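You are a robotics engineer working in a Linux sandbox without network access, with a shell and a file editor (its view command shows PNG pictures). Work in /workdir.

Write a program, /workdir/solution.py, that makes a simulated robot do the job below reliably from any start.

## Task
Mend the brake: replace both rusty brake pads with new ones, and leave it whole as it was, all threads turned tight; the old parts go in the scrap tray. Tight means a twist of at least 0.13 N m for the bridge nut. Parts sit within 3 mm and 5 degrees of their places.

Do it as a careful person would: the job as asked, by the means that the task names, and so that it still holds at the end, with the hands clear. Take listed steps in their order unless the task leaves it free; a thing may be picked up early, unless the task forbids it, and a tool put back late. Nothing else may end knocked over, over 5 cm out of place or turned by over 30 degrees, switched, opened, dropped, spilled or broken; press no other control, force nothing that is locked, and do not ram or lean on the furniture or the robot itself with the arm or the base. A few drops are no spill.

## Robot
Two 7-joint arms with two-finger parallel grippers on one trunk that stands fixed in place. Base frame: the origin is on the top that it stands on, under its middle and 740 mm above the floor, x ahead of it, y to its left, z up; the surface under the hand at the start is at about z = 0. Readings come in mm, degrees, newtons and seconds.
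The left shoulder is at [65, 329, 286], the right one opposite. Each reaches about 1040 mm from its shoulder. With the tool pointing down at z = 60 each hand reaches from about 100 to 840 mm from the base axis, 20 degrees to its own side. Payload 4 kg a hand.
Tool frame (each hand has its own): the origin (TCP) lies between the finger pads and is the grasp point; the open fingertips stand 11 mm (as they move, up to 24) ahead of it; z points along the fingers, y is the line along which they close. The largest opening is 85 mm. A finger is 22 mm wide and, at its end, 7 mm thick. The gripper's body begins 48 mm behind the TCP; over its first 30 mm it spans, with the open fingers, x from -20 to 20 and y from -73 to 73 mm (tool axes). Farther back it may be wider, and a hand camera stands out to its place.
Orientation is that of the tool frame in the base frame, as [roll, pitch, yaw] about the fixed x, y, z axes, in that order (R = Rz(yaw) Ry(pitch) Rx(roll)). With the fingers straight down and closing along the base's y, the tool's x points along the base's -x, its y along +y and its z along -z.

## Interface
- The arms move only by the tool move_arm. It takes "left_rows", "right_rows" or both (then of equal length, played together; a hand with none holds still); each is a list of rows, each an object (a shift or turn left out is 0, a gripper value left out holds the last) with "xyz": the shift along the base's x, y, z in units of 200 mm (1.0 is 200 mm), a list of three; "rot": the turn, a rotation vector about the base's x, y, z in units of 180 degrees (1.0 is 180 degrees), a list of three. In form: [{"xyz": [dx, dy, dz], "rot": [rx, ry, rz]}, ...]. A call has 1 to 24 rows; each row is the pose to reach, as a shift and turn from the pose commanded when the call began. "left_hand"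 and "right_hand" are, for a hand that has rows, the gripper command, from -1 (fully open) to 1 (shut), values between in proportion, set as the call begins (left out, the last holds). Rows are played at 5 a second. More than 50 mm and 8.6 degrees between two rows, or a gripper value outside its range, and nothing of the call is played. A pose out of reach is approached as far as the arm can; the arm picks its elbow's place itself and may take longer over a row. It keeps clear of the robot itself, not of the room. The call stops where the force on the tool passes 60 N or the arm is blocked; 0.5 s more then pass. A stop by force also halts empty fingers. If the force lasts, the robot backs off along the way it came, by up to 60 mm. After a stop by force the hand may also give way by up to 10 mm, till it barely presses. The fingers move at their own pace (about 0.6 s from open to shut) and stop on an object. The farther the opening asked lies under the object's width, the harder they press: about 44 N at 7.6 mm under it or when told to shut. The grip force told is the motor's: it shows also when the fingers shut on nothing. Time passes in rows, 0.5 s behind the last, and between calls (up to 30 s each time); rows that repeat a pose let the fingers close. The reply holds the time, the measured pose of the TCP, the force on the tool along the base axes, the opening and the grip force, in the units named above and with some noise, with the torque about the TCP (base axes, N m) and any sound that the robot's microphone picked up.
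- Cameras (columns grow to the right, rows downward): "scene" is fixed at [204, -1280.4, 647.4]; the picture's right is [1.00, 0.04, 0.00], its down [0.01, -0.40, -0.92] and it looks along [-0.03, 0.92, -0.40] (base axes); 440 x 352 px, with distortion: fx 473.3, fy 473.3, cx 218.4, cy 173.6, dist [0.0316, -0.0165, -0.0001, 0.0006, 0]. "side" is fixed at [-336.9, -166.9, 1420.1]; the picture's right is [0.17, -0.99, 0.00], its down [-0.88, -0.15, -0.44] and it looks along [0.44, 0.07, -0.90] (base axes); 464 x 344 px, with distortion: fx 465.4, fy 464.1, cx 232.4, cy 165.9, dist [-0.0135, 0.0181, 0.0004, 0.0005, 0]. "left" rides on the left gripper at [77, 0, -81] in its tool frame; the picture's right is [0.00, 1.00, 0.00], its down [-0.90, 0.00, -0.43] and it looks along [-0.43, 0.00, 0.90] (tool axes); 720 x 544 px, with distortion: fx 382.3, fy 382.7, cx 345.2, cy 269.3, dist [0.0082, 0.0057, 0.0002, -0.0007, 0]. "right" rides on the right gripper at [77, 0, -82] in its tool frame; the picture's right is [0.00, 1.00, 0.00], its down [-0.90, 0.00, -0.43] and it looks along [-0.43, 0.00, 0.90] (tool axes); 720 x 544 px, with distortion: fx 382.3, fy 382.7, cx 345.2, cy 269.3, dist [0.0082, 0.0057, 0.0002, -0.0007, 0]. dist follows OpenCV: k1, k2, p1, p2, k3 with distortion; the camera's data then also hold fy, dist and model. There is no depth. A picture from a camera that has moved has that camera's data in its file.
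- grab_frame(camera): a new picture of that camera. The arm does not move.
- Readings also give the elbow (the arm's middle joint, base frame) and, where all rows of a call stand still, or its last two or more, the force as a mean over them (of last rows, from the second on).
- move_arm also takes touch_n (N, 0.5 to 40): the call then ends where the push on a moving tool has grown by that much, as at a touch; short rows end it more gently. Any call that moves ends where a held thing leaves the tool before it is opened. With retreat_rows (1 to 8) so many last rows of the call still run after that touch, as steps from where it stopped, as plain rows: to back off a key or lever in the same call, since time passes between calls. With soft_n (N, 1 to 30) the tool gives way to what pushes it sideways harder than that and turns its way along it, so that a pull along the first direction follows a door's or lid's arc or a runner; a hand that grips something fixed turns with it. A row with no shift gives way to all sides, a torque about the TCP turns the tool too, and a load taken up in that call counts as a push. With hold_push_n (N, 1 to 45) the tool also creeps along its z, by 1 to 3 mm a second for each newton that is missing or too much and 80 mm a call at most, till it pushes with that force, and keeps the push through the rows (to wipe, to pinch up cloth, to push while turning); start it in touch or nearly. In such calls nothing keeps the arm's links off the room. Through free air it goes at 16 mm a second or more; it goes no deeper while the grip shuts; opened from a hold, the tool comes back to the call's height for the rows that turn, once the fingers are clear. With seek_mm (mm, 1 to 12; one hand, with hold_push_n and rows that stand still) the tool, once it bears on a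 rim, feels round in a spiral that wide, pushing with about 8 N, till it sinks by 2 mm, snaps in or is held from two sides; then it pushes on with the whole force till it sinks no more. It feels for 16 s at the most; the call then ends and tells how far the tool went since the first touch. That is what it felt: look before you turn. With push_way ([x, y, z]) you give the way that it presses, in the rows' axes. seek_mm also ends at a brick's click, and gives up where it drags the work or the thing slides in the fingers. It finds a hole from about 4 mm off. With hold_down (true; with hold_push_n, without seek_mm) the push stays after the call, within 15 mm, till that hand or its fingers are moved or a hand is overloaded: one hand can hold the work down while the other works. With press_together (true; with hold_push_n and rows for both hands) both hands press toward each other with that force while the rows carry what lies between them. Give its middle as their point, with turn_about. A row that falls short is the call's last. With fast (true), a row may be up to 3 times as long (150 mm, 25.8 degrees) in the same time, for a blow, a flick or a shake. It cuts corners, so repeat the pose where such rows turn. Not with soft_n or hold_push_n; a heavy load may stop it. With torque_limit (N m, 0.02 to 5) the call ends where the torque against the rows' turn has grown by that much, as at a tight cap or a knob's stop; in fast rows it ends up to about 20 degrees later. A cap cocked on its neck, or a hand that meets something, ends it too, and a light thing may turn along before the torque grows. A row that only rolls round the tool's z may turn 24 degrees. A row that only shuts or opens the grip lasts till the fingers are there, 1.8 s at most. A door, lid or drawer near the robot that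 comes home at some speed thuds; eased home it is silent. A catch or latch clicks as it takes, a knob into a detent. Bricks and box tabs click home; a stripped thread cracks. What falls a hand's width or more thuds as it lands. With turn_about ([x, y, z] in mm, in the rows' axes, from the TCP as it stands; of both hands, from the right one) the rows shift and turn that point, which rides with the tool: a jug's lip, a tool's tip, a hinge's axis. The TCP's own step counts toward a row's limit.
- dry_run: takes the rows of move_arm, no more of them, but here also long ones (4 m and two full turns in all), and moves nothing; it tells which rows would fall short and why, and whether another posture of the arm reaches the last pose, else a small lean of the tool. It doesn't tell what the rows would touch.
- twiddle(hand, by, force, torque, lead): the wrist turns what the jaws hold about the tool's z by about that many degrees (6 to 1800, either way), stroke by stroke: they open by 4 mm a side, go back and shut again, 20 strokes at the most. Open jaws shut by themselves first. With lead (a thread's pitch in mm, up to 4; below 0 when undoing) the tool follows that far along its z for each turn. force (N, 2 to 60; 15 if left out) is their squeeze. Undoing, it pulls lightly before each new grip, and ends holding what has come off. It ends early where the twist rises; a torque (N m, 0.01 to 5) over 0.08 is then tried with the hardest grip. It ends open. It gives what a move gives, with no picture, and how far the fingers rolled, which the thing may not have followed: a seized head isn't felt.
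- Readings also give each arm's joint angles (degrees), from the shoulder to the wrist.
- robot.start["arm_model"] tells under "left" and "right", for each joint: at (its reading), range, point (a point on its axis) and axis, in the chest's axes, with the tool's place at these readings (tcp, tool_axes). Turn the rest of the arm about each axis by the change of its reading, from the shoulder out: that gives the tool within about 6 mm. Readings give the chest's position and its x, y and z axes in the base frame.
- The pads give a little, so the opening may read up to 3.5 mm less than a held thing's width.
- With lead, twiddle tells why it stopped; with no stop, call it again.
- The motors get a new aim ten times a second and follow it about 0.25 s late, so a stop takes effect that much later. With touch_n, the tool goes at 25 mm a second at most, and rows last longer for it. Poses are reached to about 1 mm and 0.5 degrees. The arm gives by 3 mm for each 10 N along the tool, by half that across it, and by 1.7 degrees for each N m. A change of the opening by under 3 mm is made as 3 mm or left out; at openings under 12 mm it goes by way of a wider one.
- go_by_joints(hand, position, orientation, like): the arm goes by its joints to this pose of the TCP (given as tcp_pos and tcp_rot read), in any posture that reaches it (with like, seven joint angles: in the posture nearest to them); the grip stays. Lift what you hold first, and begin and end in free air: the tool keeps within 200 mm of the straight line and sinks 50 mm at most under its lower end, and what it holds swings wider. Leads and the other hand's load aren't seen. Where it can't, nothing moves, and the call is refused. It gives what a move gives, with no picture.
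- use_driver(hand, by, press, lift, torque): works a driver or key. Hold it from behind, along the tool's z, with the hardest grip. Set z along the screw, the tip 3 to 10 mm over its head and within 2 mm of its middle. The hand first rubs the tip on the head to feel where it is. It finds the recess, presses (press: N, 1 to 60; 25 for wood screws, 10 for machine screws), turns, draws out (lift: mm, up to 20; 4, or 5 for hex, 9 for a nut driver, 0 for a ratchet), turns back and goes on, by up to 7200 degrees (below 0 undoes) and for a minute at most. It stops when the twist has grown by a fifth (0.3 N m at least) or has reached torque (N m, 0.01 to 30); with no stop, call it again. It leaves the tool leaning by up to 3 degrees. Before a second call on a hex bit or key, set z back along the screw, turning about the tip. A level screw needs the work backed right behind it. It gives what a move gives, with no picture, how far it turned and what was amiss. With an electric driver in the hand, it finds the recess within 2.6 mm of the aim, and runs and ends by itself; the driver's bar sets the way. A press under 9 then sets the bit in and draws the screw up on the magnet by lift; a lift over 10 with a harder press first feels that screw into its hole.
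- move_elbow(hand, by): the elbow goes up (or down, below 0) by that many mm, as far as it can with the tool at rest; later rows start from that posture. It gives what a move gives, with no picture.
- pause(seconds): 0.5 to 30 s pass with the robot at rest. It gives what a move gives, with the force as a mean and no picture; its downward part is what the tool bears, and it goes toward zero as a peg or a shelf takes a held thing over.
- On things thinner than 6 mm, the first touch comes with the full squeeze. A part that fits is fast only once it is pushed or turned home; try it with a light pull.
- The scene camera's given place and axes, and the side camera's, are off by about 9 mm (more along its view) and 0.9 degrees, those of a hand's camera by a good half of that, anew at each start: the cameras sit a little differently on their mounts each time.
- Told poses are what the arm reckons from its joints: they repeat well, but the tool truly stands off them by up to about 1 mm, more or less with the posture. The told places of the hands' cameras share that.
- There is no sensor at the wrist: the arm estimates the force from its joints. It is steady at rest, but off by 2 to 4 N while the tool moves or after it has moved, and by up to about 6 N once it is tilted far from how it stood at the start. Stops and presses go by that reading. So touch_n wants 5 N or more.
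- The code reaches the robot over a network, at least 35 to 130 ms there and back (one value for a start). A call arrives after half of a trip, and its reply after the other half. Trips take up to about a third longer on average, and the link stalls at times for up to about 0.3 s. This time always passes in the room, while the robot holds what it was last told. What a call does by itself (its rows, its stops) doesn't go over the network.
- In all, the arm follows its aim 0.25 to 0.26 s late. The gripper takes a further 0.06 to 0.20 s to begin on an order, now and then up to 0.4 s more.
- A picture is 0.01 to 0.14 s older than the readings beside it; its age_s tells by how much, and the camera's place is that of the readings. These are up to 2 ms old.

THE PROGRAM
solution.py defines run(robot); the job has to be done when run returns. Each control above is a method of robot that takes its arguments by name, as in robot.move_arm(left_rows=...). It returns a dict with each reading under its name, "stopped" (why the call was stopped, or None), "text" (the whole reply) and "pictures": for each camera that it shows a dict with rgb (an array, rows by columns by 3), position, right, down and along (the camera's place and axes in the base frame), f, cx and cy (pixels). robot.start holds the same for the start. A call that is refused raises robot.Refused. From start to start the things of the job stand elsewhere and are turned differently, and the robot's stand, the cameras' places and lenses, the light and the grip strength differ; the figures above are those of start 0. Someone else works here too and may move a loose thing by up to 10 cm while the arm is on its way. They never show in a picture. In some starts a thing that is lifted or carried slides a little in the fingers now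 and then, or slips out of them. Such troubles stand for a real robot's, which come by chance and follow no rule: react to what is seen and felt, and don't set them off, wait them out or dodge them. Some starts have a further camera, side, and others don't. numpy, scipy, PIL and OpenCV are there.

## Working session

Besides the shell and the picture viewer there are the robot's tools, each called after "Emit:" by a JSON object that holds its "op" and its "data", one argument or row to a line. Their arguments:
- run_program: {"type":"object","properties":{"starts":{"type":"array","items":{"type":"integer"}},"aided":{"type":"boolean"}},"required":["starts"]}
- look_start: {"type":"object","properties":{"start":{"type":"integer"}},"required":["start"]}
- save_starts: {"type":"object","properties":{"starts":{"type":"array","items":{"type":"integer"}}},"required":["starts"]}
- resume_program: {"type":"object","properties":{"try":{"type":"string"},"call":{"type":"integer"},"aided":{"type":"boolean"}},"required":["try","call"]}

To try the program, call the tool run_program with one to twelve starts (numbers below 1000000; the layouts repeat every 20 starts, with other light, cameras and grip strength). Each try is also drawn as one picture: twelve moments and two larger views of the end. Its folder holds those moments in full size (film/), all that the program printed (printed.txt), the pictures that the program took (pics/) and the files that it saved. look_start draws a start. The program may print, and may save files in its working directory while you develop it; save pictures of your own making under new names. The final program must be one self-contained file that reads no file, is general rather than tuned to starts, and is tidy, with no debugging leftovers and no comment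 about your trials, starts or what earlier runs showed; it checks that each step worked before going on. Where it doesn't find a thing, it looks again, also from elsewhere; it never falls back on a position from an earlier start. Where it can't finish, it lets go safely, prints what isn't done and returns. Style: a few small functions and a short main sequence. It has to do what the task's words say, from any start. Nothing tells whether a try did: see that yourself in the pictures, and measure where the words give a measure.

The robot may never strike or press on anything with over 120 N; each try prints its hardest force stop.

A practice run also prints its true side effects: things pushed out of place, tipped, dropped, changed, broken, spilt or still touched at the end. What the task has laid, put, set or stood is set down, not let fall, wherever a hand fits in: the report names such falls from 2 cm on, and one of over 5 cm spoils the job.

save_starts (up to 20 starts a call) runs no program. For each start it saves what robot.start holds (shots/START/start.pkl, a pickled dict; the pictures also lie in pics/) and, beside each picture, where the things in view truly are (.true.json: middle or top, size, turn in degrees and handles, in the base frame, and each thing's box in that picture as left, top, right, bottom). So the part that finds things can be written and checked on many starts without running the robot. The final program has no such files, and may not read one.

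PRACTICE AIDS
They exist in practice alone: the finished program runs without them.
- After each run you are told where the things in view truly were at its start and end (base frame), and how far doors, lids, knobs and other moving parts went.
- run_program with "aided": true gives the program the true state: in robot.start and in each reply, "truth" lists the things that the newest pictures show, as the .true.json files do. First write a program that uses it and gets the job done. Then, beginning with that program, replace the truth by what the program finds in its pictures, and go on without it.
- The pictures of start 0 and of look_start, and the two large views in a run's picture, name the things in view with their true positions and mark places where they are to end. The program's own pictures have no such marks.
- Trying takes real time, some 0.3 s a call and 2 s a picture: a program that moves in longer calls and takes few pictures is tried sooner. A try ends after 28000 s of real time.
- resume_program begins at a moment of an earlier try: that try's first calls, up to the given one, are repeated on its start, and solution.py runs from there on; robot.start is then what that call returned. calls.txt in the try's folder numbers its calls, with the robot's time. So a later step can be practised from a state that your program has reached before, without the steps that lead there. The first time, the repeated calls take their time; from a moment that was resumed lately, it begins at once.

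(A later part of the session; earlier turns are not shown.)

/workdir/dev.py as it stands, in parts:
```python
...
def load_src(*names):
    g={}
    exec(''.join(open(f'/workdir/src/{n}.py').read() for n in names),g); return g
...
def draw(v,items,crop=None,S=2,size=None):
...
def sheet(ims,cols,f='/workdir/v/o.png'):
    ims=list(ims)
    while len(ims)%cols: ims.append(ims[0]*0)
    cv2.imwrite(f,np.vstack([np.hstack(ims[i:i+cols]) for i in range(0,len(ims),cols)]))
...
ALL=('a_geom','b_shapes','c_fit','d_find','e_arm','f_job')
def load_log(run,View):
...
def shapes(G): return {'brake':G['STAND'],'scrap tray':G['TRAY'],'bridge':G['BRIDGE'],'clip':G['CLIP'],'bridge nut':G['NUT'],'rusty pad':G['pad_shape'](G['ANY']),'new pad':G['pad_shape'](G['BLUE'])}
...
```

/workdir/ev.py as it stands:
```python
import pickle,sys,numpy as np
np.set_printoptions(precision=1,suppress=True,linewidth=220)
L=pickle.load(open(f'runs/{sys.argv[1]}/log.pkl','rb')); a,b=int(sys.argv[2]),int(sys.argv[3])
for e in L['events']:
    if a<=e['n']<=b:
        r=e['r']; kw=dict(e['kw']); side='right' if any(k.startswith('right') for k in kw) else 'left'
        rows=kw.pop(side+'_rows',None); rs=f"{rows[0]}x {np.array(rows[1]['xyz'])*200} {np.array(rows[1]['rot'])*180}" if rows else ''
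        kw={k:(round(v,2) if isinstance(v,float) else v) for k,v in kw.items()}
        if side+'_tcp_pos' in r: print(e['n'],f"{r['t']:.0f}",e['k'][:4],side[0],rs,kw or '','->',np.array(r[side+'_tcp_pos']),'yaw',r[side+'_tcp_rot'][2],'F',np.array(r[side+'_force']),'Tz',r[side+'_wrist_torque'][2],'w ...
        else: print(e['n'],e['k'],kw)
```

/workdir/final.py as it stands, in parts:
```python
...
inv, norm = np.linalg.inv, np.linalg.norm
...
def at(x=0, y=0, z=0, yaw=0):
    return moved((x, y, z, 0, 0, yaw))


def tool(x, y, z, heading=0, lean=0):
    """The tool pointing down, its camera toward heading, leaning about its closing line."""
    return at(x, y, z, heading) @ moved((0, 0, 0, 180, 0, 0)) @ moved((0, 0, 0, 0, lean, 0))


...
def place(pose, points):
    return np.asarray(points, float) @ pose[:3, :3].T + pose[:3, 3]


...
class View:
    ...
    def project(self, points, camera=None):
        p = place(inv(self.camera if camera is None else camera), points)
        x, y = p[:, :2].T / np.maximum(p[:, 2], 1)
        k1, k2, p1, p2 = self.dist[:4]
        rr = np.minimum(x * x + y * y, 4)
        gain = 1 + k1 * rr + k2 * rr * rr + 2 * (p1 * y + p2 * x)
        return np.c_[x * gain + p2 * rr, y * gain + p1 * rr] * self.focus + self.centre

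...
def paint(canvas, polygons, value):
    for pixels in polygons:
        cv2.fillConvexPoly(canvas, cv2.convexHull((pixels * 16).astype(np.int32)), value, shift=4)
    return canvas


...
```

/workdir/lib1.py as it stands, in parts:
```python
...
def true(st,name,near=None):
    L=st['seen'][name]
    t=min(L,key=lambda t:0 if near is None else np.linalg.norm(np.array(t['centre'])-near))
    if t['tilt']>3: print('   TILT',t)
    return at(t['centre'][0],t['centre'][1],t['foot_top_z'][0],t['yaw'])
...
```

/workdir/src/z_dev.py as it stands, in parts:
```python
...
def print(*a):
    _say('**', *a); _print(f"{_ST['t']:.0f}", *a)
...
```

```bash
cd /workdir && sed -n '/park bridge/,$p' runs/012_start0/trace.txt | grep -v "fit brake" | grep -v "fit bridge nut" | cut -c1-170
```

```text
264 #109 ===== park bridge cpu 2
268 #112 choose left bridge [-27.   0.  26. 180.   0.   0.] twist -36 -73 goal [-120.  240.    0.]
270 #114   fit bridge z292 q0.36 d[-0.2  1.8  0.   0.   0.   1.8] err [ 2.1  0.2 -0.4] 2.2
272 #116   fit bridge z221 q0.32 d[-0.2  1.7  0.1  0.   0.   1.8] err [ 1.4  0.3 -0.2] 2.2
276 #120 took bridge 22.1 [1.9 0.3 0.5]
287 #127 set bridge [-122.  240.   -0.]
287 #127 ===== park clip cpu 3
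289 #130 choose left clip [-74.   0.  25. 180.   0.   0.] twist -43 -83 goal [-140.  300.    0.]
291 #132   fit clip z289 q0.92 d[-0.2 -0.8 -0.   0.   0.  -0. ] err [-0.2  0.2 -0.2] 0.3
292 #134   fit clip z219 q0.91 d[-0.4 -0.9 -0.   0.   0.   0. ] err [ 0.1  0.5 -0.3] 0.3
297 #138 took clip 20.0 [ 0.4  0.6 -0.7]
307 #145 set clip [-140.  300.   -0.]
307 #145 ===== scrap rusty pad cpu 3
310 #147   fit scrap tray z400 q0.71 d[-0.   1.9  0.   0.   0.  -0.1] err [ 0.4 -2.9 -0.5] -0.1
311 #149   fit scrap tray z239 q0.90 d[-2.4  3.   0.2  0.   0.  -0.2] err [ 0.5  0.  -0.3] -0.2
311 #150 choose left rusty pad [  6.  -4.  73. 174.  -0. -47.] twist -21 -46 goal [-235.   31.    4.]
314 #152   fit rusty pad z294 q0.85 d[-0.3  0.6  0.   0.   0.  -0.3] err [-0.7 -0.2 -0.3] 0.1
316 #154   fit rusty pad z224 q0.87 d[-1.4  0.5 -0.   0.   0.  -0.1] err [-0.5  1.4 -0.6] 0.3
321 #158 took rusty pad 4.8 [ 1.3  0.3 -0.7]
332 #165 set rusty pad [-235.   31.    5.]
332 #165 ===== scrap rusty pad cpu 4
334 #167   fit scrap tray z280 q0.93 d[0.  0.3 0.1 0.  0.  0.1] err [ 0.3  0.1 -0.2] -0.1
334 #168 choose left rusty pad [ -6.  -5.  73.   0. 150.   0.] twist -25 -41 goal [-235.  -13.    5.]
337 #170   fit rusty pad z293 q0.85 d[ 0.3  0.3 -0.   0.   0.  -0.1] err [-0.6 -0.1 -0.5] 0.3
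338 #172   fit rusty pad z224 q0.84 d[ 1.2  0.4  0.   0.   0.  -0.2] err [-0.4  1.1 -0.5] 0.2
344 #176 took rusty pad 4.8 [-1.2 -0.4 -0.5]
354 #183 set rusty pad [-235.  -13.    5.]
354 #183 ===== mount new pad cpu 4
357 #185   fit new pad z399 q0.49 d[ 3.   1.  -0.   0.   0.   1.4] err [-8.6 -3.2 -0. ] 179.4
357 #185   fit new pad z399 q0.65 d[-2.9 -1.  -0.   0.   0.   1.3] err [-0.1 -0.1 -0. ] -0.7
357 #185   fit new pad z399 q0.55 d[ 5.8 -1.7 -0.   0.   0.  -8.1] err [-9.1 -2.9 -0. ] 179.9
357 #185   fit new pad z399 q0.70 d[-4.3  2.1  0.   0.   0.  -8.1] err [-0.2  0.6  0. ] -0.1
358 #187   fit new pad z240 q0.45 d[-0.2  0.7 -0.   0.   0.   1.4] err [-8.6 -2.9 -0. ] 179.4
358 #187   fit new pad z240 q0.68 d[ 0.  -0.7 -0.   0.   0.   1.2] err [-0.2  0.2 -0. ] -0.8
358 #187   fit new pad z240 q0.57 d[-2.  -1.3 -0.   0.   0.  -8.6] err [-8.7 -2.4 -0. ] 179.4
358 #187   fit new pad z240 q0.52 d[ 3.4  1.2 -0.   0.   0.  -8.5] err [-0.4  0.9 -0. ] -0.5
358 #188 choose left new pad [  0.  -4.  71. 180.   0.   0.] twist 0 -32 goal [  0. -12. 111.]
360 #190   fit new pad z190 q0.85 d[-0.3 -0.3 -0.   0.   0.   0.1] err [-0.6  0.4 -0. ] -0.7
361 #192   fit new pad z118 q0.86 d[-0.1  0.  -0.   0.   0.  -0.1] err [-0.6  0.5 -0. ] -0.8
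365 #196 took new pad 4.8 [-0.6 -0.2 -0.1]
370 #199   fit new pad HELD z237 q0.83 d[-0.2  0.4 -3.   0.1  0.9  0.1] err [-0.1 -0.   1. ] 0.6 TILT 1
371 #201   fit new pad HELD z230 q0.87 d[ 0.3  0.  -0.3 -0.  -0.6 -0. ] err [-0.6  0.2  1.1] 0.1
377 #205 inserted new pad 111.9 [-0.3  1.7 -0.8]
379 #208   fit new pad z236 q0.80 d[-1.1  0.4  0.   0.   0.  -0.5] err [-0.9  1.1 -0.4] -0.2
379 #208 ===== mount new pad cpu 5
388 #216   fit new pad z401 q0.47 d[ 0.   0.  -0.   0.   0.   1.2] err [-8.5 -2.4 -0. ] 179.2
388 #216   fit new pad z401 q0.61 d[-0.1  0.  -0.   0.   0.   0.7] err [-0.   0.9 -0. ] -1.3
390 #218   fit new pad z240 q0.39 d[-2.6  2.3  0.   0.   0.   5.4] err [-9.8 -5.3  0. ] -176.6
390 #218   fit new pad z240 q0.78 d[ 0.4 -0.5 -0.   0.   0.   1.1] err [-0.4  0.5 -0. ] -0.9
390 #219 choose left new pad [  0.  -4.  71. 180.   0.   0.] twist 7 144 goal [  0.  12. 111.]
391 #221   fit new pad z189 q0.84 d[ 0.1 -0.5 -0.   0.   0.   0.1] err [-0.8  0.3 -0. ] -0.8
393 #223   fit new pad z118 q0.81 d[-0.2  0.6 -0.   0.   0.  -0. ] err [-0.3  0.7 -0. ] -0.8
397 #227 took new pad 4.8 [0.  2.3 0.9]
405 #231   fit new pad HELD z236 q0.86 d[ 0.4  0.1  0.2 -0.  -1.1 -0. ] err [0.5 0.  0. ] 0.4
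406 #233   fit new pad HELD z229 q0.85 d[-0.   0.  -0.3 -0.  -0.4 -0. ] err [-0.3 -0.9 -0.1] 0.4 TILT 1
412 #237 inserted new pad 111.6 [-1.   1.4  0.9]
414 #240   fit new pad z233 q0.73 d[-1.   0.7  0.   0.   0.   0.3] err [ 0.4 -1.5 -0.1] 0.7
414 #240 ===== use  cpu 6
414 #240 ===== mount clip cpu 6
414 #241 choose left clip [-74.   0.  25. 180.   0.   0.] twist -83 -43 goal [  0.  -0. 154.]
420 #244   fit clip z136 q0.93 d[ 0.2 -0.8 -0.   0.   0.  -0.3] err [-0.5  0.5 -0.4] 0.0
421 #246   fit clip z65 q0.88 d[-0.1  0.1 -0.1  0.   0.   0. ] err [-0.5  0.6 -0.4] 0.0
426 #250 took clip 20.0 [-0.2  1.9 -0.8]
431 #253   fit clip HELD z217 q0.86 d[-0.2  0.1  0.  -0.   0.3  0.1] err [-0.3  1.3 -0.3] -0.2
432 #255   fit clip HELD z209 q0.84 d[-0.  0.  0. -0. -0.  0.] err [-0.2  0.9 -0. ] 0.3 TILT 1
437 #259 inserted clip 154.2 [-0.7  1.5 -0.1]
439 #262   fit clip z230 q0.93 d[ 0.1 -0.3 -0.   0.   0.  -0.2] err [-0.4  1.1 -0.3] 0.3
439 #262 ===== mount bridge cpu 7
439 #263 choose left bridge [-27.   0.  26. 180.   0.   0.] twist -73 -37 goal [  0.   0. 156.]
442 #265   fit bridge z135 q0.65 d[ 0.3 -1.2  0.1  0.   0.  -0. ] err [-0.6 -0.  -0.6] -0.2
443 #267   fit bridge z65 q0.61 d[-0.1  0.   0.2  0.   0.   0. ] err [-0.6  0.  -0.3] -0.1
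447 #271 took bridge 22.1 [-0.3  1.2 -0.1]
452 #274   fit bridge HELD z218 q0.79 d[-0.5  0.1 -1.6  0.   3.3  0.1] err [-0.6  0.4  0.4] -0.6 TILT 3
453 #276   fit bridge HELD z210 q0.79 d[-0. -0.  0. -0.  0.  0.] err [ 0.2 -0.2  0.6] 0.4
458 #280 inserted bridge 156.8 [-0.6  1.6  0.2]
460 #283   fit bridge z233 q0.51 d[-0.5  0.3  0.2  0.   0.  -0.1] err [-0.7  0.7 -0.2] 0.3
460 #283 ===== mount_nut bridge nut cpu 8
469 #291 took bridge nut 17.2 [-0.8  1.   1.2]
481 #301 inserted bridge nut 175.6 [-0.1  1.9  0.4]
582 #333   !! move_arm stopped in row 3 (left hand): the torque grew by the amount asked; the commanded pose is now the measured one
587 #338   torque 4 -0.11 42
590 #341   torque 1 0.0 39
591 #343   torque 1 0.26 36
594 #346   torque 3 0.21 36
597 #348 ===== mount_nut bridge nut cpu 8
604 #356 took bridge nut 16.8 [0.1 1.3 1.3]
614 #365 inserted bridge nut 175.1 [-0.1  0.9  0.3]
707 #397   !! move_arm stopped in row 2 (left hand): the torque grew by the amount asked; the commanded pose is now the measured one
712 #402   torque 4 -0.1 42
715 #405   torque 1 0.3 40
718 #408   torque 3 0.05 39
720 #410   torque 1 0.26 36
723 #413   torque 3 0.19 36
725 #415   torque 1 0.17 34
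728 #418   torque 3 0.01 34
730 #420   torque 1 0.2 31
733 #423   torque 3 0.06 30
735 #425   torque 1 0.23 27
738 #428   torque 3 0.19 27
740 #430   torque 1 0.36 25
743 #433   torque 3 0.19 24
745 #435   torque 1 0.09 21
746 #437   torque 1 -0.03 18
752 #440   !! move_arm stopped in row 3 (left hand): the torque grew by the amount asked; the commanded pose is now the measured one
757 #445   torque 4 -0.1 37
760 #448   torque 1 0.28 35
763 #451   torque 3 0.18 34
765 #453   torque 1 0.33 32
768 #456   torque 3 0.16 32
770 #458   torque 1 -0.06 29
772 #460   torque 1 0.17 26
775 #463   torque 3 0.0 25
776 #465   torque 1 0.06 23
778 #467   torque 1 0.08 20
780 #469   torque 1 0.21 17
783 #472   torque 3 0.16 16
785 #474   torque 1 -0.02 13
790 #477   !! move_arm stopped in row 3 (left hand): the torque grew by the amount asked; the commanded pose is now the measured one
795 #482   torque 4 0.02 31
798 #485   torque 1 0.31 29
802 #488   torque 3 0.29 29
803 #490   torque 1 0.15 26
805 #492   torque 1 0.29 23
808 #495   torque 3 0.21 23
810 #497   torque 1 0.19 20
812 #499   torque 1 0.15 17
814 #501   torque 1 0.26 14
816 #503   torque 1 0.22 11
817 #505   torque 1 0.27 8
822 #508   !! move_arm stopped in row 3 (left hand): the torque grew by the amount asked; the commanded pose is now the measured one
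828 #513   torque 4 0.06 30
831 #516   torque 1 0.16 28
832 #518   torque 1 0.24 25
834 #520   torque 1 0.21 22
836 #522   torque 1 0.33 19
839 #525   torque 3 0.27 19
841 #527   torque 1 0.13 16
843 #529   torque 1 0.29 13
844 #531   torque 1 0.14 10
846 #533   torque 1 0.17 6
851 #536   !! move_arm stopped in row 4 (left hand): the torque grew by the amount asked; the commanded pose is now the measured one
856 #541   torque 4 -0.06 20
859 #544   torque 1 0.41 18
862 #547   torque 3 0.26 18
868 #551 ** done
```

```bash
cd /workdir && cat > tq.py <<'E'
import pickle,sys,numpy as np
for run in sys.argv[1:]:
    L=pickle.load(open(f'runs/{run}/log.pkl','rb')); E=L['events']; print('==',run, 'grip force',max(e['r'].get('left_gripper_force',0) for e in E))
    on=False; line=''
    for e in E:
        r=e['r']
        if 'left_tcp_pos' not in r: continue
        tz,w,y=r['left_wrist_torque'][2],r['left_gripper_width'],(r['left_tcp_rot'][2]-180+180)%360-180
        if 'torque' in (r['stopped'] or ''): on=True; line+=f"\n#{e['n']} STOP y{y:.0f} z{r['left_tcp_pos'][2]:.1f} w{w} T{tz}"; continue
        if not on: continue
        if e['k']=='pause': line+=f" {tz:.2f}"
        else:
            rows=e['kw'].get('left_rows')
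            if rows and (rows[0]>3 or abs(rows[1]['xyz'][2])>.1): on=False; continue
            line+=f" |y{y:.0f} w{w} {tz:.2f}"
    print(line)
E
python3 tq.py 012_start0 012_start1 012_start5
```

```text
== 012_start0 grip force 44.7

#333 STOP y-139 z196.1 w17.2 T-0.47 |y-138 w27.1 -0.12 -0.10 -0.11 -0.12 -0.12 |y-138 w17.2 -0.12 |y-140 w17.2 0.17 0.00 |y-143 w17.2 0.45 0.26 0.24 0.22 0.16 |y-144 w27.1 -0.10
#397 STOP y-139 z195.5 w17.2 T0.01 |y-138 w27.1 -0.10 -0.10 -0.09 -0.09 -0.10 |y-138 w16.8 -0.08 |y-140 w17.2 0.41 0.30 0.00 -0.09 0.24 |y-143 w17.7 0.53 0.26 0.27 0.18 0.13 |y-146 w17.9 0.24 0.17 -0.12 0.01 0.15 |y-149 w17.9 0.35 0.20 0.06 -0.03 0.14 |y-152 w18.4 0.42 0.23 0.29 0.21 0.08 |y-155 w18.9 0.38 0.36 0.31 0.10 0.15 |y-158 w18.9 0.28 0.09 |y-161 w19.1 0.22 -0.03
#440 STOP y-144 z194.4 w17.2 T-0.21 |y-143 w27.1 -0.09 -0.11 -0.10 -0.09 -0.10 |y-143 w16.8 -0.09 |y-145 w17.2 0.42 0.28 0.32 0.16 0.07 |y-148 w17.7 0.38 0.33 0.17 0.15 0.16 |y-151 w17.9 0.26 -0.06 |y-154 w18.4 0.33 0.17 -0.01 -0.04 0.06 |y-157 w18.4 0.32 0.06 |y-160 w18.9 0.28 0.08 |y-163 w19.1 0.28 0.21 0.14 0.23 0.12 |y-166 w19.1 0.12 -0.02
#477 STOP y-149 z194.0 w17.2 T0.13 |y-149 w27.1 0.03 0.02 0.03 0.03 0.02 |y-148 w17.2 0.03 |y-150 w17.7 0.59 0.31 0.29 0.29 0.29 |y-154 w17.9 0.44 0.15 |y-157 w18.4 0.54 0.29 0.25 0.17 0.21 |y-160 w18.4 0.36 0.19 |y-163 w18.9 0.34 0.15 |y-166 w19.1 0.47 0.26 |y-169 w19.1 0.42 0.22 |y-172 w19.1 0.27 0.27
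#508 STOP y-150 z193.7 w17.2 T-0.12 |y-150 w27.1 0.05 0.06 0.06 0.07 0.06 |y-150 w16.8 0.13 |y-152 w17.2 0.50 0.16 |y-155 w17.7 0.54 0.24 |y-158 w17.9 0.44 0.21 |y-161 w18.4 0.45 0.33 0.31 0.13 0.38 |y-164 w18.9 0.42 0.13 |y-167 w18.9 0.44 0.29 |y-170 w19.1 0.30 0.14 |y-174 w19.1 0.25 0.17
#536 STOP y-159 z192.7 w17.9 T0.14 |y-160 w26.9 -0.08 -0.06 -0.07 -0.06 -0.07 |y-159 w17.9 0.12 |y-162 w18.4 0.43 0.41 0.35 0.16 0.26 |y-162 w27.1 0.00
== 012_start1 grip force 47.5

#337 STOP y-147 z195.1 w17.1 T-0.38 |y-146 w27.3 -0.07 -0.08 -0.07 -0.08 -0.08 |y-146 w17.1 -0.15 |y-148 w17.1 0.39 0.26 0.08 0.27 0.12 |y-151 w17.1 0.41 0.05 |y-154 w17.1 0.51 0.05 |y-157 w17.7 0.66 0.33 0.31 0.47 0.31 |y-158 w27.3 0.00
#410 STOP y-157 z194.7 w17.1 T-0.44 |y-156 w27.3 -0.02 -0.02 -0.01 -0.02 -0.03 |y-156 w17.1 -0.08 |y-159 w17.1 0.33 0.14 |y-161 w17.1 0.50 0.12 |y-164 w17.7 0.60 0.24 0.47 0.26 0.27 |y-165 w27.5 0.00
== 012_start5 grip force 36.4

#337 STOP y9 z195.7 w16.8 T0.0 |y9 w27.2 0.03 0.03 0.03 0.03 0.03 |y9 w16.8 -0.01 |y6 w16.8 0.24 0.16 |y4 w16.8 0.50 0.48 0.43 0.37 0.38 |y3 w27.2 0.22
#402 STOP y-139 z194.8 w17.2 T0.15 |y-139 w27.2 0.17 0.17 0.17 0.17 0.17 |y-139 w17.2 0.24 |y-140 w17.2 0.61 0.63 0.56 0.29 0.09 |y-144 w17.6 0.58 0.53 0.33 0.29 0.32 |y-147 w18.0 0.66 0.32 |y-150 w18.4 0.72 0.50 0.62 0.49 0.51 |y-151 w27.2 0.16
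```

```bash
cd /workdir && python3 - <<'E'
from dev import *
G=load_src(*ALL); ims=[]
for run,ns in (('012_start4',(186,188,190)),('012_start3',(199,205,209))):
    L,V=load_log(run,G['View']); av=[v['n'] for v in L['views']]; print(av[-30:])
    for n in ns:
        v=V[min(av,key=lambda a:abs(a-n))]; m=G['colour_mask'](v,G['BLUE']); im=np.ascontiguousarray(v.raw[...,::-1]); e=m.astype(np.uint8); cs,_=cv2.findContours(e,cv2.RETR_LIST,cv2.CHAIN_APPROX_NONE); im=im.copy(); cv2.drawContours(im,cs,-1,(0,255,255),1); ims.append(cv2.resize(im,(540,408)))
sheet(ims,3)
E
```

```text
[130, 133, 135, 148, 150, 153, 155, 168, 171, 173, 186, 188, 190, 192, 194, 198, 200, 202, 204, 206, 210, 212, 214, 216, 218, 222, 224, 226, 228, 230]
[201, 203, 205, 207, 209, 211, 215, 217, 219, 221, 223, 225, 227, 229, 233, 235, 237, 239, 241, 243, 245, 247, 251, 253, 255, 257, 259, 261, 263, 265]
```

View /workdir/v/o.png

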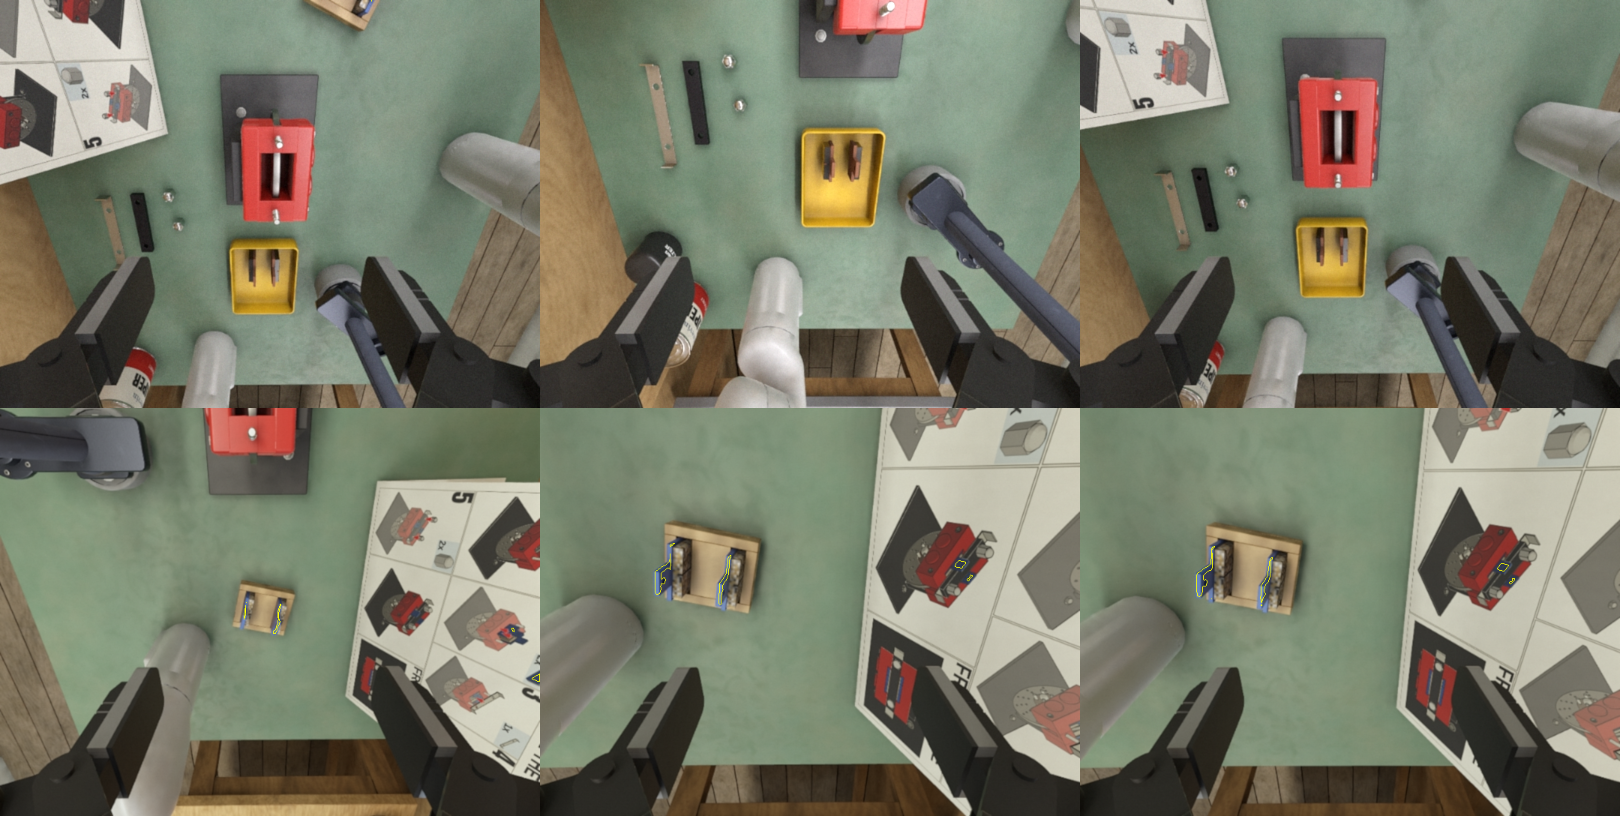

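```bash
cd /workdir && python3 - <<'E'
import pickle,numpy as np
np.set_printoptions(precision=0,suppress=True,linewidth=220)
for s in (2,7,0,1,3,4,5,6):
    L=pickle.load(open(f'runs/012_start{s}/log.pkl','rb')); print('==',s)
    k=0
    for e in L['events']:
        r=e['r']
        if 'left_tcp_pos' in r and (e['n']==1 or 'left_rows' in e['kw']):
            print(e['n'],np.array(r['left_tcp_pos']),r['left_tcp_rot'][2],np.array(r['left_joint angles']),np.array(r['left_elbow'])); k+=1
            if k>(4 if s in(2,7,0) else 2): break
S=pickle.load(open('shots/0/start.pkl','rb')); print(S['arm_model']['left']['range'],S['arm_model']['right']['range'])
print(np.array(S['arm_model']['left']['point'])); np.set_printoptions(precision=2); print(np.array(S['arm_model']['left']['axis']))
E
python3 ev.py 012_start6 169 188
```

```text
== 2
1 [403. 365. 384.] 180.0 [112. -37.  71.  89.  36. 102. 142.] [163. 556. 625.]
5 [403. 365. 400.] 180.0 [113. -36.  70.  87.  35. 104. 143.] [163. 551. 629.]
6 [290.  59. 450.] 180.0 [168. -18.  95.  75.  18. 103. 112.] [180. 344. 689.]
7 [292.  33. 451.] -54.7 [176. -23.  94.  72.  24. 105. -20.] [218. 330. 676.]
8 [292.  33. 451.] -54.8 [176. -23.  94.  72.  24. 105. -20.] [218. 330. 676.]
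== 7
1 [412. 355. 399.] -180.0 [111. -27.  81.  86.  27.  98. 153.] [136. 502. 663.]
4 [289.  60. 450.] -180.0 [167. -17.  96.  76.  17. 102. 113.] [174. 344. 691.]
5 [290.  36. 450.] -62.4 [175. -22.  95.  72.  22. 104. -11.] [210. 330. 679.]
6 [290.  36. 450.] -62.5 [175. -22.  95.  72.  22. 104. -11.] [210. 330. 679.]
7 [290.  36. 450.] -62.5 [175. -22.  95.  72.  22. 104. -11.] [210. 330. 679.]
== 0
1 [394. 374. 418.] 180.0 [103. -25.  78.  84.  25. 100. 158.] [110. 497. 669.]
4 [290.  60. 450.] -180.0 [106.  10.  72.  75. -10. 101. 143.] [ 46. 249. 699.]
5 [291.  23. 450.] -7.8 [106.  26.  93.  70. -28. 109. -15.] [ 19. 141. 660.]
6 [289.  20. 450.] -0.3 [106.  27.  94.  70. -28. 109. -22.] [ 17. 140. 659.]
8 [226.  47. 385.] 0.1 [132.  27. 110.  92. -25.  97. -23.] [-61. 177. 659.]
== 1
1 [454. -74. 398.] -179.8 [ 46.  39.   2.  33.  -1. 108. 135.] [247. 143. 613.]
7 [290.  59. 450.] -179.8 [ 47.   6.  -2.  73.   0. 100. 130.] [ 95. 299. 704.]
8 [290.  23. 450.] -8.2 [ 63.  10.  13.  69.  -2. 101. -42.] [ 99. 265. 700.]
== 3
1 [389. 245. 368.] 179.9 [-30.   7. -50.  90.   5.  85. 160.] [ 97. 360. 704.]
5 [389. 245. 400.] -180.0 [-30.   7. -50.  85.   5.  91. 160.] [ 95. 358. 704.]
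6 [290.  60. 450.] -180.0 [  4.  12. -60.  72.  11. 101. 119.] [146. 332. 698.]
== 4
1 [376.   9. 443.] -180.0 [ 42.  20.  -6.  57.   2. 103. 133.] [172. 237. 681.]
5 [290.  60. 450.] -180.0 [ 42.   6.  -8.  74.   1. 100. 130.] [ 97. 303. 704.]
6 [290.  21. 450.] -8.2 [ 59.  10.   7.  69.  -1. 101. -44.] [104. 268. 700.]
== 5
1 [304. 222. 443.] 179.9 [ 64.  -9.  33.  88.   5.  99. 149.] [ 40. 387. 702.]
4 [290.  60. 450.] 179.9 [ 69.   6.  24.  74.  -2. 100. 134.] [ 81. 290. 704.]
5 [290.  21. 450.] -8.4 [ 84.  12.  42.  70.  -8. 102. -36.] [ 76. 242. 697.]
== 6
1 [453.  79. 387.] -180.0 [ 21.  22. -19.  65.   7.  94. 142.] [211. 279. 675.]
4 [452.  80. 400.] -180.0 [ 21.  22. -19.  62.   7.  96. 142.] [211. 278. 675.]
5 [289.  60. 450.] -180.0 [ 29.   7. -25.  73.   3. 100. 127.] [108. 311. 703.]
[[-175.0, 175.0], [-126.0, 126.0], [-175.0, 175.0], [2.0, 145.0], [-175.0, 175.0], [-117.0, 117.0], [-175.0, 175.0]] [[-175.0, 175.0], [-126.0, 126.0], [-175.0, 175.0], [2.0, 145.0], [-175.0, 175.0], [-117.0, 117.0], [-175.0, 175.0]]
[[  60.  330. -128.]
 [  65.  329.    0.]
 [  92.  415.  190.]
 [ 110.  497.  383.]
 [ 297.  414.  423.]
 [ 394.  374.  442.]
 [ 394.  374.  274.]]
[[ 0.    0.   -1.  ]
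 [ 0.97 -0.23  0.  ]
 [ 0.1   0.41  0.9 ]
 [ 0.41  0.81 -0.42]
 [ 0.91 -0.37  0.18]
 [ 0.38  0.93  0.  ]
 [ 0.    0.   -1.  ]]
169 dry_run {}
170 334 move l 5x [ -57.2 -219.9   14.3] [14.6 -0.1  0.2] {'left_hand': 0.58} -> [214.1 -54.3 293.2] yaw -89.6 F [ 0.5  1.8 -1.4] Tz 0.05 w 18.5 
171 grab_frame {'camera': 'left'}
172 336 move l 2x [  1.5   1.3 -69.4] [-0.2  0.1 -0.2] {'left_hand': 0.58} -> [217.2 -51.8 224.7] yaw -89.7 F [0.3 1.3 0. ] Tz 0.06 w 18.5 
173 grab_frame {'camera': 'left'}
174 336 move l 1x [ -1.8  -1.3 -10.9] [ 0.3  0.  -0.2]  -> [215.2 -52.9 213.6] yaw -90.2 F [ 1.6  1.3 -0.9] Tz 0.15 w 18.5 
175 338 move l 6x [  0.    0.  -29.8] [0. 0. 0.] {'touch_n': 10} -> [215.6 -53.2 184.5] yaw -90.2 F [ 1.6  0.3 -1.5] Tz 0.14 w 18.5 
176 339 move l 1x [-0.2  0.1 -0.7] [ 0.1 -0.1  0.2]  -> [215.6 -53.1 183.3] yaw -90.2 F [ 1.3  0.8 -1.2] Tz 0.13 w 18.5 
177 340 move l 1x [0. 0. 0.] [0. 0. 0.] {'left_hand': 1.0} -> [215.5 -53.1 183.2] yaw -90.2 F [ 0.9  1.1 -1. ] Tz 0.14 w 4.8 
178 343 move l 12x [ 0.  0. 55.] [0. 0. 0.] {'touch_n': 15} -> [214.7 -53.4 238.8] yaw -90.3 F [ 2.   0.4 -2.7] Tz -0.12 w 4.8 
179 346 move l 10x [ -21.9  231.8 -117.1] [-0.   0.  -0.1]  -> [193.2 179.3 121.3] yaw -90.2 F [ 2.   1.8 -3.9] Tz 0.08 w 4.8 
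180 346 move l 1x [ -0.4  -0.9 -34.6] [ 0.   0.1 -0.2]  -> [193.4 178.4  89.8] yaw -90.2 F [2.4 2.6 8.7] Tz 0.04 w 4.8 
181 347 move l 5x [  0.    0.  -19.1] [0. 0. 0.] {'touch_n': 5} -> [193.5 178.4  89.8] yaw -90.2 F [1.9 2.1 0.5] Tz 0.07 w 4.8 stopped in row 2 (left hand): the force 
182 356 move l 20x [  0.    0.  190.2] [0. 0. 0.] {'touch_n': 20} -> [192.9 177.8 279.8] yaw -90.3 F [ 0.8  2.1 -3.7] Tz 0.02 w 4.8 
183 358 move l 5x [ 155.9 -107.4  140.2] [-14.9  -0.1   0.3]  -> [348.1  70.6 419.5] yaw -90.1 F [ 0.5  1.3 -4.1] Tz -0.07 w 4.8 
184 grab_frame {'camera': 'left'}
185 363 move l 21x [  87.5  149.  -131.1] [  2.6  19.3 163.2]  -> [436.1 219.9 288.2] yaw 74.3 F [ 1.3 -0.1 -1.9] Tz -0.06 w 4.8 
186 365 move l 6x [   7.9   13.9 -171. ] [-1.4  0.1 15.5]  -> [444.8 232.8 118.3] yaw 89.7 F [ 0.5  1.6 -2.3] Tz 0.0 w 4.8 
187 366 move l 1x [ -0.8   1.  -36.1] [-0.1  0.1  0.1]  -> [444.1 234.5  84.9] yaw 90.3 F [-0.6  0.3  7. ] Tz 0.11 w 4.8 
188 367 move l 5x [  0.    0.  -18.7] [0. 0. 0.] {'touch_n': 5} -> [444.2 234.8  84.8] yaw 90.2 F [0.7 1.5 0.4] Tz 0.11 w 4.8 stopped in row 2 (left hand): the force 
```

```bash
cd /workdir && cat > t7.py <<'E'
from dev import *
G=load_src(*ALL); place,at,paint=G['place'],G['at'],G['paint']
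for s in (0,1,3,5):
    L,V=load_log(f'012_start{s}',G['View'])
    for l in L['views']:
        if l['tag']!='mount new pad' or l['T'][2,3]<235: continue
        v=V[l['n']]
        for t in l['truth']:
            if t['name']!='new brake pad' or t['centre'][2]>60: continue
            P=at(*t['centre'][:2],8,t['yaw']); S=G['pad_shape'](G['BLUE'])
            m=paint(np.zeros(v.rgb.shape[:2],np.uint8),[v.project(place(P,S[1].points))],1); m=cv2.erode(m,np.ones((2,2)))>0
            if m.sum()<20: continue
            c=v.rgb[m]+2; print(s,l['n'],int(l['T'][2,3]),m.sum(),'r/b',np.percentile(c[:,0]/c[:,2],(10,50,80)),'g/b',np.percentile(c[:,1]/c[:,2],(10,50,80)),'b',np.percentile(c[:,2],(10,90)))
        if l['n']>215 and s==3: break
for s in range(20):
    T=[]
    for f in glob.glob(f'/workdir/shots/{s}/pics/*.true.json')+glob.glob(f'/workdir/shots/{s}/*.true.json'):
        j=json.load(open(f)); T+=j if isinstance(j,list) else j.get('things',[])
    c=[t for t in T if t['name']=='pad retainer clip' or t['name']=='black caliper bridge']; b=[t for t in T if t['name'] in('slotted pad block',)]; p=[t for t in T if t['name']=='new brake pad']
    if c and (b or p):
        B=at(*c[0]['centre'][:2],0,c[0]['yaw']); q=(b or p)[0]; print(s,np.round(B[:2,3]),c[0]['yaw'],'block',np.round(q['centre'][:2]),'rel',np.round(place(np.linalg.inv(B),q['centre'])[:2]),round(q['yaw']-c[0]['yaw']),'dl',round(np.hypot(q['centre'][0]-60,q['centre'][1]-330)),'dr',round(np.hypot(q['centre'][0]-60,q['centre'][1]+330)))
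    else: print(s,len(T))
E
python3 t7.py
```

```text
0 185 399 198 r/b [0.56 0.61 0.74] g/b [0.69 0.71 0.79] b [113.97 225.72]
0 185 399 146 r/b [0.49 0.54 0.63] g/b [0.65 0.68 0.73] b [157.57 218.8 ]
0 187 240 527 r/b [0.51 0.56 0.73] g/b [0.64 0.69 0.77] b [113.52 241.8 ]
0 187 240 433 r/b [0.44 0.49 0.68] g/b [0.61 0.65 0.74] b [161.13 229.96]
0 210 399 192 r/b [0.56 0.61 0.73] g/b [0.69 0.71 0.78] b [125.03 232.1 ]
0 216 400 171 r/b [0.46 0.51 0.62] g/b [0.61 0.66 0.71] b [140.5  212.75]
0 218 239 439 r/b [0.4  0.49 0.61] g/b [0.59 0.65 0.71] b [146.7  214.98]
1 188 399 370 r/b [0.41 0.54 0.64] g/b [0.63 0.68 0.72] b [ 95.42 165.77]
1 188 399 305 r/b [0.41 0.58 0.63] g/b [0.62 0.68 0.7 ] b [ 90.84 165.81]
1 190 238 363 r/b [0.42 0.46 0.73] g/b [0.63 0.65 0.8 ] b [ 90.72 178.64]
1 190 238 848 r/b [0.41 0.64 0.82] g/b [0.63 0.72 0.81] b [ 99.35 180.95]
1 214 399 338 r/b [0.42 0.61 0.63] g/b [0.63 0.7  0.71] b [101.93 170.82]
1 220 401 569 r/b [0.41 0.49 0.52] g/b [0.62 0.64 0.65] b [ 90.32 150.89]
1 222 239 567 r/b [0.38 0.48 0.92] g/b [0.61 0.66 0.88] b [100.68 165.8 ]
3 199 401 130 r/b [0.5  0.65 0.85] g/b [0.67 0.76 0.89] b [108.26 184.01]
3 199 401 176 r/b [0.53 0.64 0.83] g/b [0.69 0.75 0.85] b [105.81 174.54]
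3 201 398 93 r/b [0.68 0.89 1.05] g/b [0.8  0.97 1.1 ] b [ 94.73 157.75]
3 201 398 115 r/b [0.59 0.81 1.  ] g/b [0.73 0.95 1.09] b [ 94.73 167.61]
3 203 400 135 r/b [0.52 0.68 0.92] g/b [0.67 0.78 0.94] b [102.81 176.96]
3 203 400 165 r/b [0.52 0.66 0.89] g/b [0.69 0.77 0.98] b [101.56 172.69]
3 205 241 845 r/b [0.51 0.64 0.69] g/b [0.65 0.71 0.74] b [ 69.79 187.09]
3 205 241 543 r/b [0.53 0.65 0.77] g/b [0.68 0.76 0.84] b [ 77.09 195.24]
3 207 399 145 r/b [0.53 0.67 0.92] g/b [0.68 0.78 0.94] b [107.65 183.77]
3 207 399 189 r/b [0.54 0.66 0.91] g/b [0.69 0.76 0.93] b [105.09 173.17]
3 209 239 861 r/b [0.5  0.61 0.67] g/b [0.65 0.71 0.73] b [ 70.11 185.01]
3 209 239 540 r/b [0.51 0.64 0.75] g/b [0.67 0.76 0.83] b [ 77.93 193.6 ]
3 211 400 102 r/b [0.61 0.73 0.91] g/b [0.72 0.84 0.99] b [ 85.62 167.13]
3 211 400 96 r/b [0.62 0.78 0.97] g/b [0.74 0.88 1.01] b [ 96.94 168.57]
3 215 400 131 r/b [0.51 0.66 0.91] g/b [0.68 0.78 0.93] b [108.56 183.48]
3 215 400 175 r/b [0.53 0.64 0.87] g/b [0.69 0.75 0.9 ] b [104.85 179.14]
3 217 239 822 r/b [0.5  0.63 0.68] g/b [0.66 0.71 0.74] b [ 77.88 205.35]
3 217 239 529 r/b [0.51 0.64 0.77] g/b [0.67 0.77 0.83] b [ 84.12 208.74]
5 185 399 217 r/b [0.48 0.57 0.68] g/b [0.65 0.69 0.73] b [162.63 210.34]
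5 185 399 292 r/b [0.49 0.6  0.7 ] g/b [0.65 0.68 0.72] b [149.31 202.43]
5 187 240 449 r/b [0.47 0.53 0.68] g/b [0.64 0.67 0.74] b [148.92 199.28]
5 187 240 648 r/b [0.43 0.55 0.62] g/b [0.62 0.65 0.69] b [135.28 188.5 ]
5 210 399 290 r/b [0.48 0.62 0.71] g/b [0.64 0.69 0.73] b [145.45 193.72]
5 212 241 434 r/b [0.44 0.53 0.73] g/b [0.63 0.66 0.75] b [150.99 202.27]
0 [250.  50.] -90.0 block [ 219. -143.] rel [193. -31.] 22 dl 499 dr 245
1 [ 150. -100.] -90.0 block [ 254. -343.] rel [243. 104.] -22 dl 700 dr 194
2 [250. 100.] -90.0 block [ 222. -160.] rel [260. -28.] 6 dl 516 dr 235
3 [200.  50.] -90.0 block [ 210. -250.] rel [300.  10.] -13 dl 599 dr 170
4 [ 318. -106.] -45.0 block [ 407. -333.] rel [223. -98.] -24 dl 748 dr 347
5 [250.  50.] -90.0 block [ 320. -196.] rel [246.  70.] 23 dl 587 dr 292
6 [200. -50.] -90.0 block [  49. -226.] rel [ 176. -151.] 6 dl 556 dr 105
7 [200.  50.] -90.0 block [ 110. -171.] rel [221. -90.] -13 dl 503 dr 167
8 [250. 100.] -90.0 block [ 207. -134.] rel [234. -43.] 30 dl 487 dr 245
9 [ 318. -106.] -45.0 block [ 432. -297.] rel [216. -54.] -16 dl 729 dr 373
10 [350. 100.] -90.0 block [ 228. -152.] rel [ 252. -122.] 16 dl 510 dr 245
11 [ 200. -100.] -90.0 block [ 276. -294.] rel [194.  76.] -2 dl 660 dr 219
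12 [200. -50.] -90.0 block [ 298. -248.] rel [198.  98.] -14 dl 625 dr 252
13 [ 150. -100.] -90.0 block [ 206. -333.] rel [233.  56.] -21 dl 679 dr 146
14 [200.  50.] -90.0 block [  94. -185.] rel [ 235. -106.] 38 dl 516 dr 149
15 [200. -50.] -90.0 block [ 183. -283.] rel [233. -17.] 2 dl 625 dr 132
16 [200. -50.] -90.0 block [ 289. -304.] rel [254.  89.] -15 dl 674 dr 230
17 [200. -50.] -90.0 block [ 268. -332.] rel [282.  68.] 0 dl 694 dr 208
18 [200.  50.] -90.0 block [ 132. -145.] rel [195. -68.] -28 dl 480 dr 199
19 [ 318. -106.] -45.0 block [ 440. -272.] rel [204. -31.] 31 dl 712 dr 384
```

```bash
cd /workdir && grep -h "nut HELD" runs/012_start[015]/trace.txt | cut -c1-140; python3 - <<'E'
from dev import *
G=load_src(*ALL); ims=[]
for run in ('012_start0','012_start1','012_start5'):
    L,V=load_log(run,G['View'])
    fs=[f for f in L['fits'] if f['held'] and f['name']=='bridge nut']
    for f in (fs[0],fs[-1]):
        v=V[f['n']]; S=shapes(G); v.hiders[1:]=[(S[n],p) for n,p in f['hiders'] if n!='scrap tray']
        im=draw(v,[(S['bridge nut'],f['pose'])],None,S=3); c=v.project([v.tool[:3,3]])[0]*3
        ims.append(cv2.getRectSubPix(im,(390,390),(float(c[0]),float(c[1])-70)))
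L,V=load_log('012_start6',G['View']); v=V[184]; im=cv2.resize(v.raw[...,::-1],None,fx=1.5,fy=1.5); c=v.project([v.tool[:3,3]])[0]*1.5; ims.append(cv2.getRectSubPix(im,(390,390),(float(c[0]),float(c[1])-120)))
print([t for t in v.l['truth'] if 'rusty' in t['name']], v.tool[:3,3])
L,V=load_log('012_start0',G['View']); v=V[199]; im=cv2.resize(v.raw[...,::-1],None,fx=1.5,fy=1.5); c=v.project([v.tool[:3,3]])[0]*1.5; ims.append(cv2.getRectSubPix(im,(390,390),(float(c[0]),float(c[1])-120)))
sheet(ims,4)
E
```

```text
474 #294   fit bridge nut HELD z220 q0.71 d[ 2.3 -1.3 -1.5 -1.7 -3.   0. ] err [-1.1 -1.8 -3. ] 1.4
475 #296   fit bridge nut HELD z212 q0.64 d[ 2.5 -1.4 -1.8 -1.7 -3.   0. ] err [-1.  -1.2 -3.7] 0.9
609 #359   fit bridge nut HELD z220 q0.67 d[ 3.3 -1.9 -3.4 -1.  -1.8 -0. ] err [-1.7 -3.1 -5.1] 0.3
610 #361   fit bridge nut HELD z212 q0.73 d[ 3.2 -1.9 -2.9 -1.7 -2.9 -0. ] err [-1.3 -2.1 -4.5] 0.2
512 #299   fit bridge nut HELD z220 q0.53 d[ 2.2 -1.2 -2.  -1.8 -3.2  0. ] err [-0.6 -0.5 -3.8] 0.2
513 #301   fit bridge nut HELD z212 q0.47 d[ 1.3 -0.7 -1.6 -0.8 -1.4  0. ] err [-0.7 -0.3 -3.8] -0.3 TILT 1
660 #370   fit bridge nut HELD z220 q0.56 d[ 2.  -1.2 -0.5 -1.6 -2.8 -0. ] err [-0.4 -1.5 -2.6] 0.4
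661 #372   fit bridge nut HELD z211 q0.51 d[ 2.  -1.2 -0.5 -1.7 -2.9 -0. ] err [-0.2 -0.9 -1.8] 0.4
504 #302   fit bridge nut HELD z221 q0.75 d[ 2.  -1.1 -0.6 -1.9 -3.3 -0. ] err [-1.3 -1.  -2.2] 0.3
505 #304   fit bridge nut HELD z212 q0.59 d[ 2.6 -1.4 -1.5 -2.  -3.5 -0. ] err [-1.7 -1.7 -3.5] 0.3
634 #364   fit bridge nut HELD z220 q0.59 d[ 2.1 -1.3 -1.2 -1.8 -3.  -0. ] err [-0.8 -1.4 -3.6] -0.5
635 #366   fit bridge nut HELD z212 q0.63 d[ 2.1 -1.3 -1.3 -1.7 -3.  -0. ] err [-0.9 -1.7 -3.1] -0.7 TILT 1
[{'name': 'rusty brake pad', 'centre': [233.0, 180.0, 38.0], 'size': [60.0, 14.0, 68.0], 'yaw': -90.0, 'tilt': 0, 'foot_top_z': [4.0, 72.0]}, {'name': 'rusty brake pad', 'centre': [344.0, 60.0, 369.0], 'size': [60.0, 14.0, 68.0], 'yaw': 90.0, 'tilt': 15, 'foot_top_z': [328.0, 409.0]}] [348.1  70.6 419.5]
```

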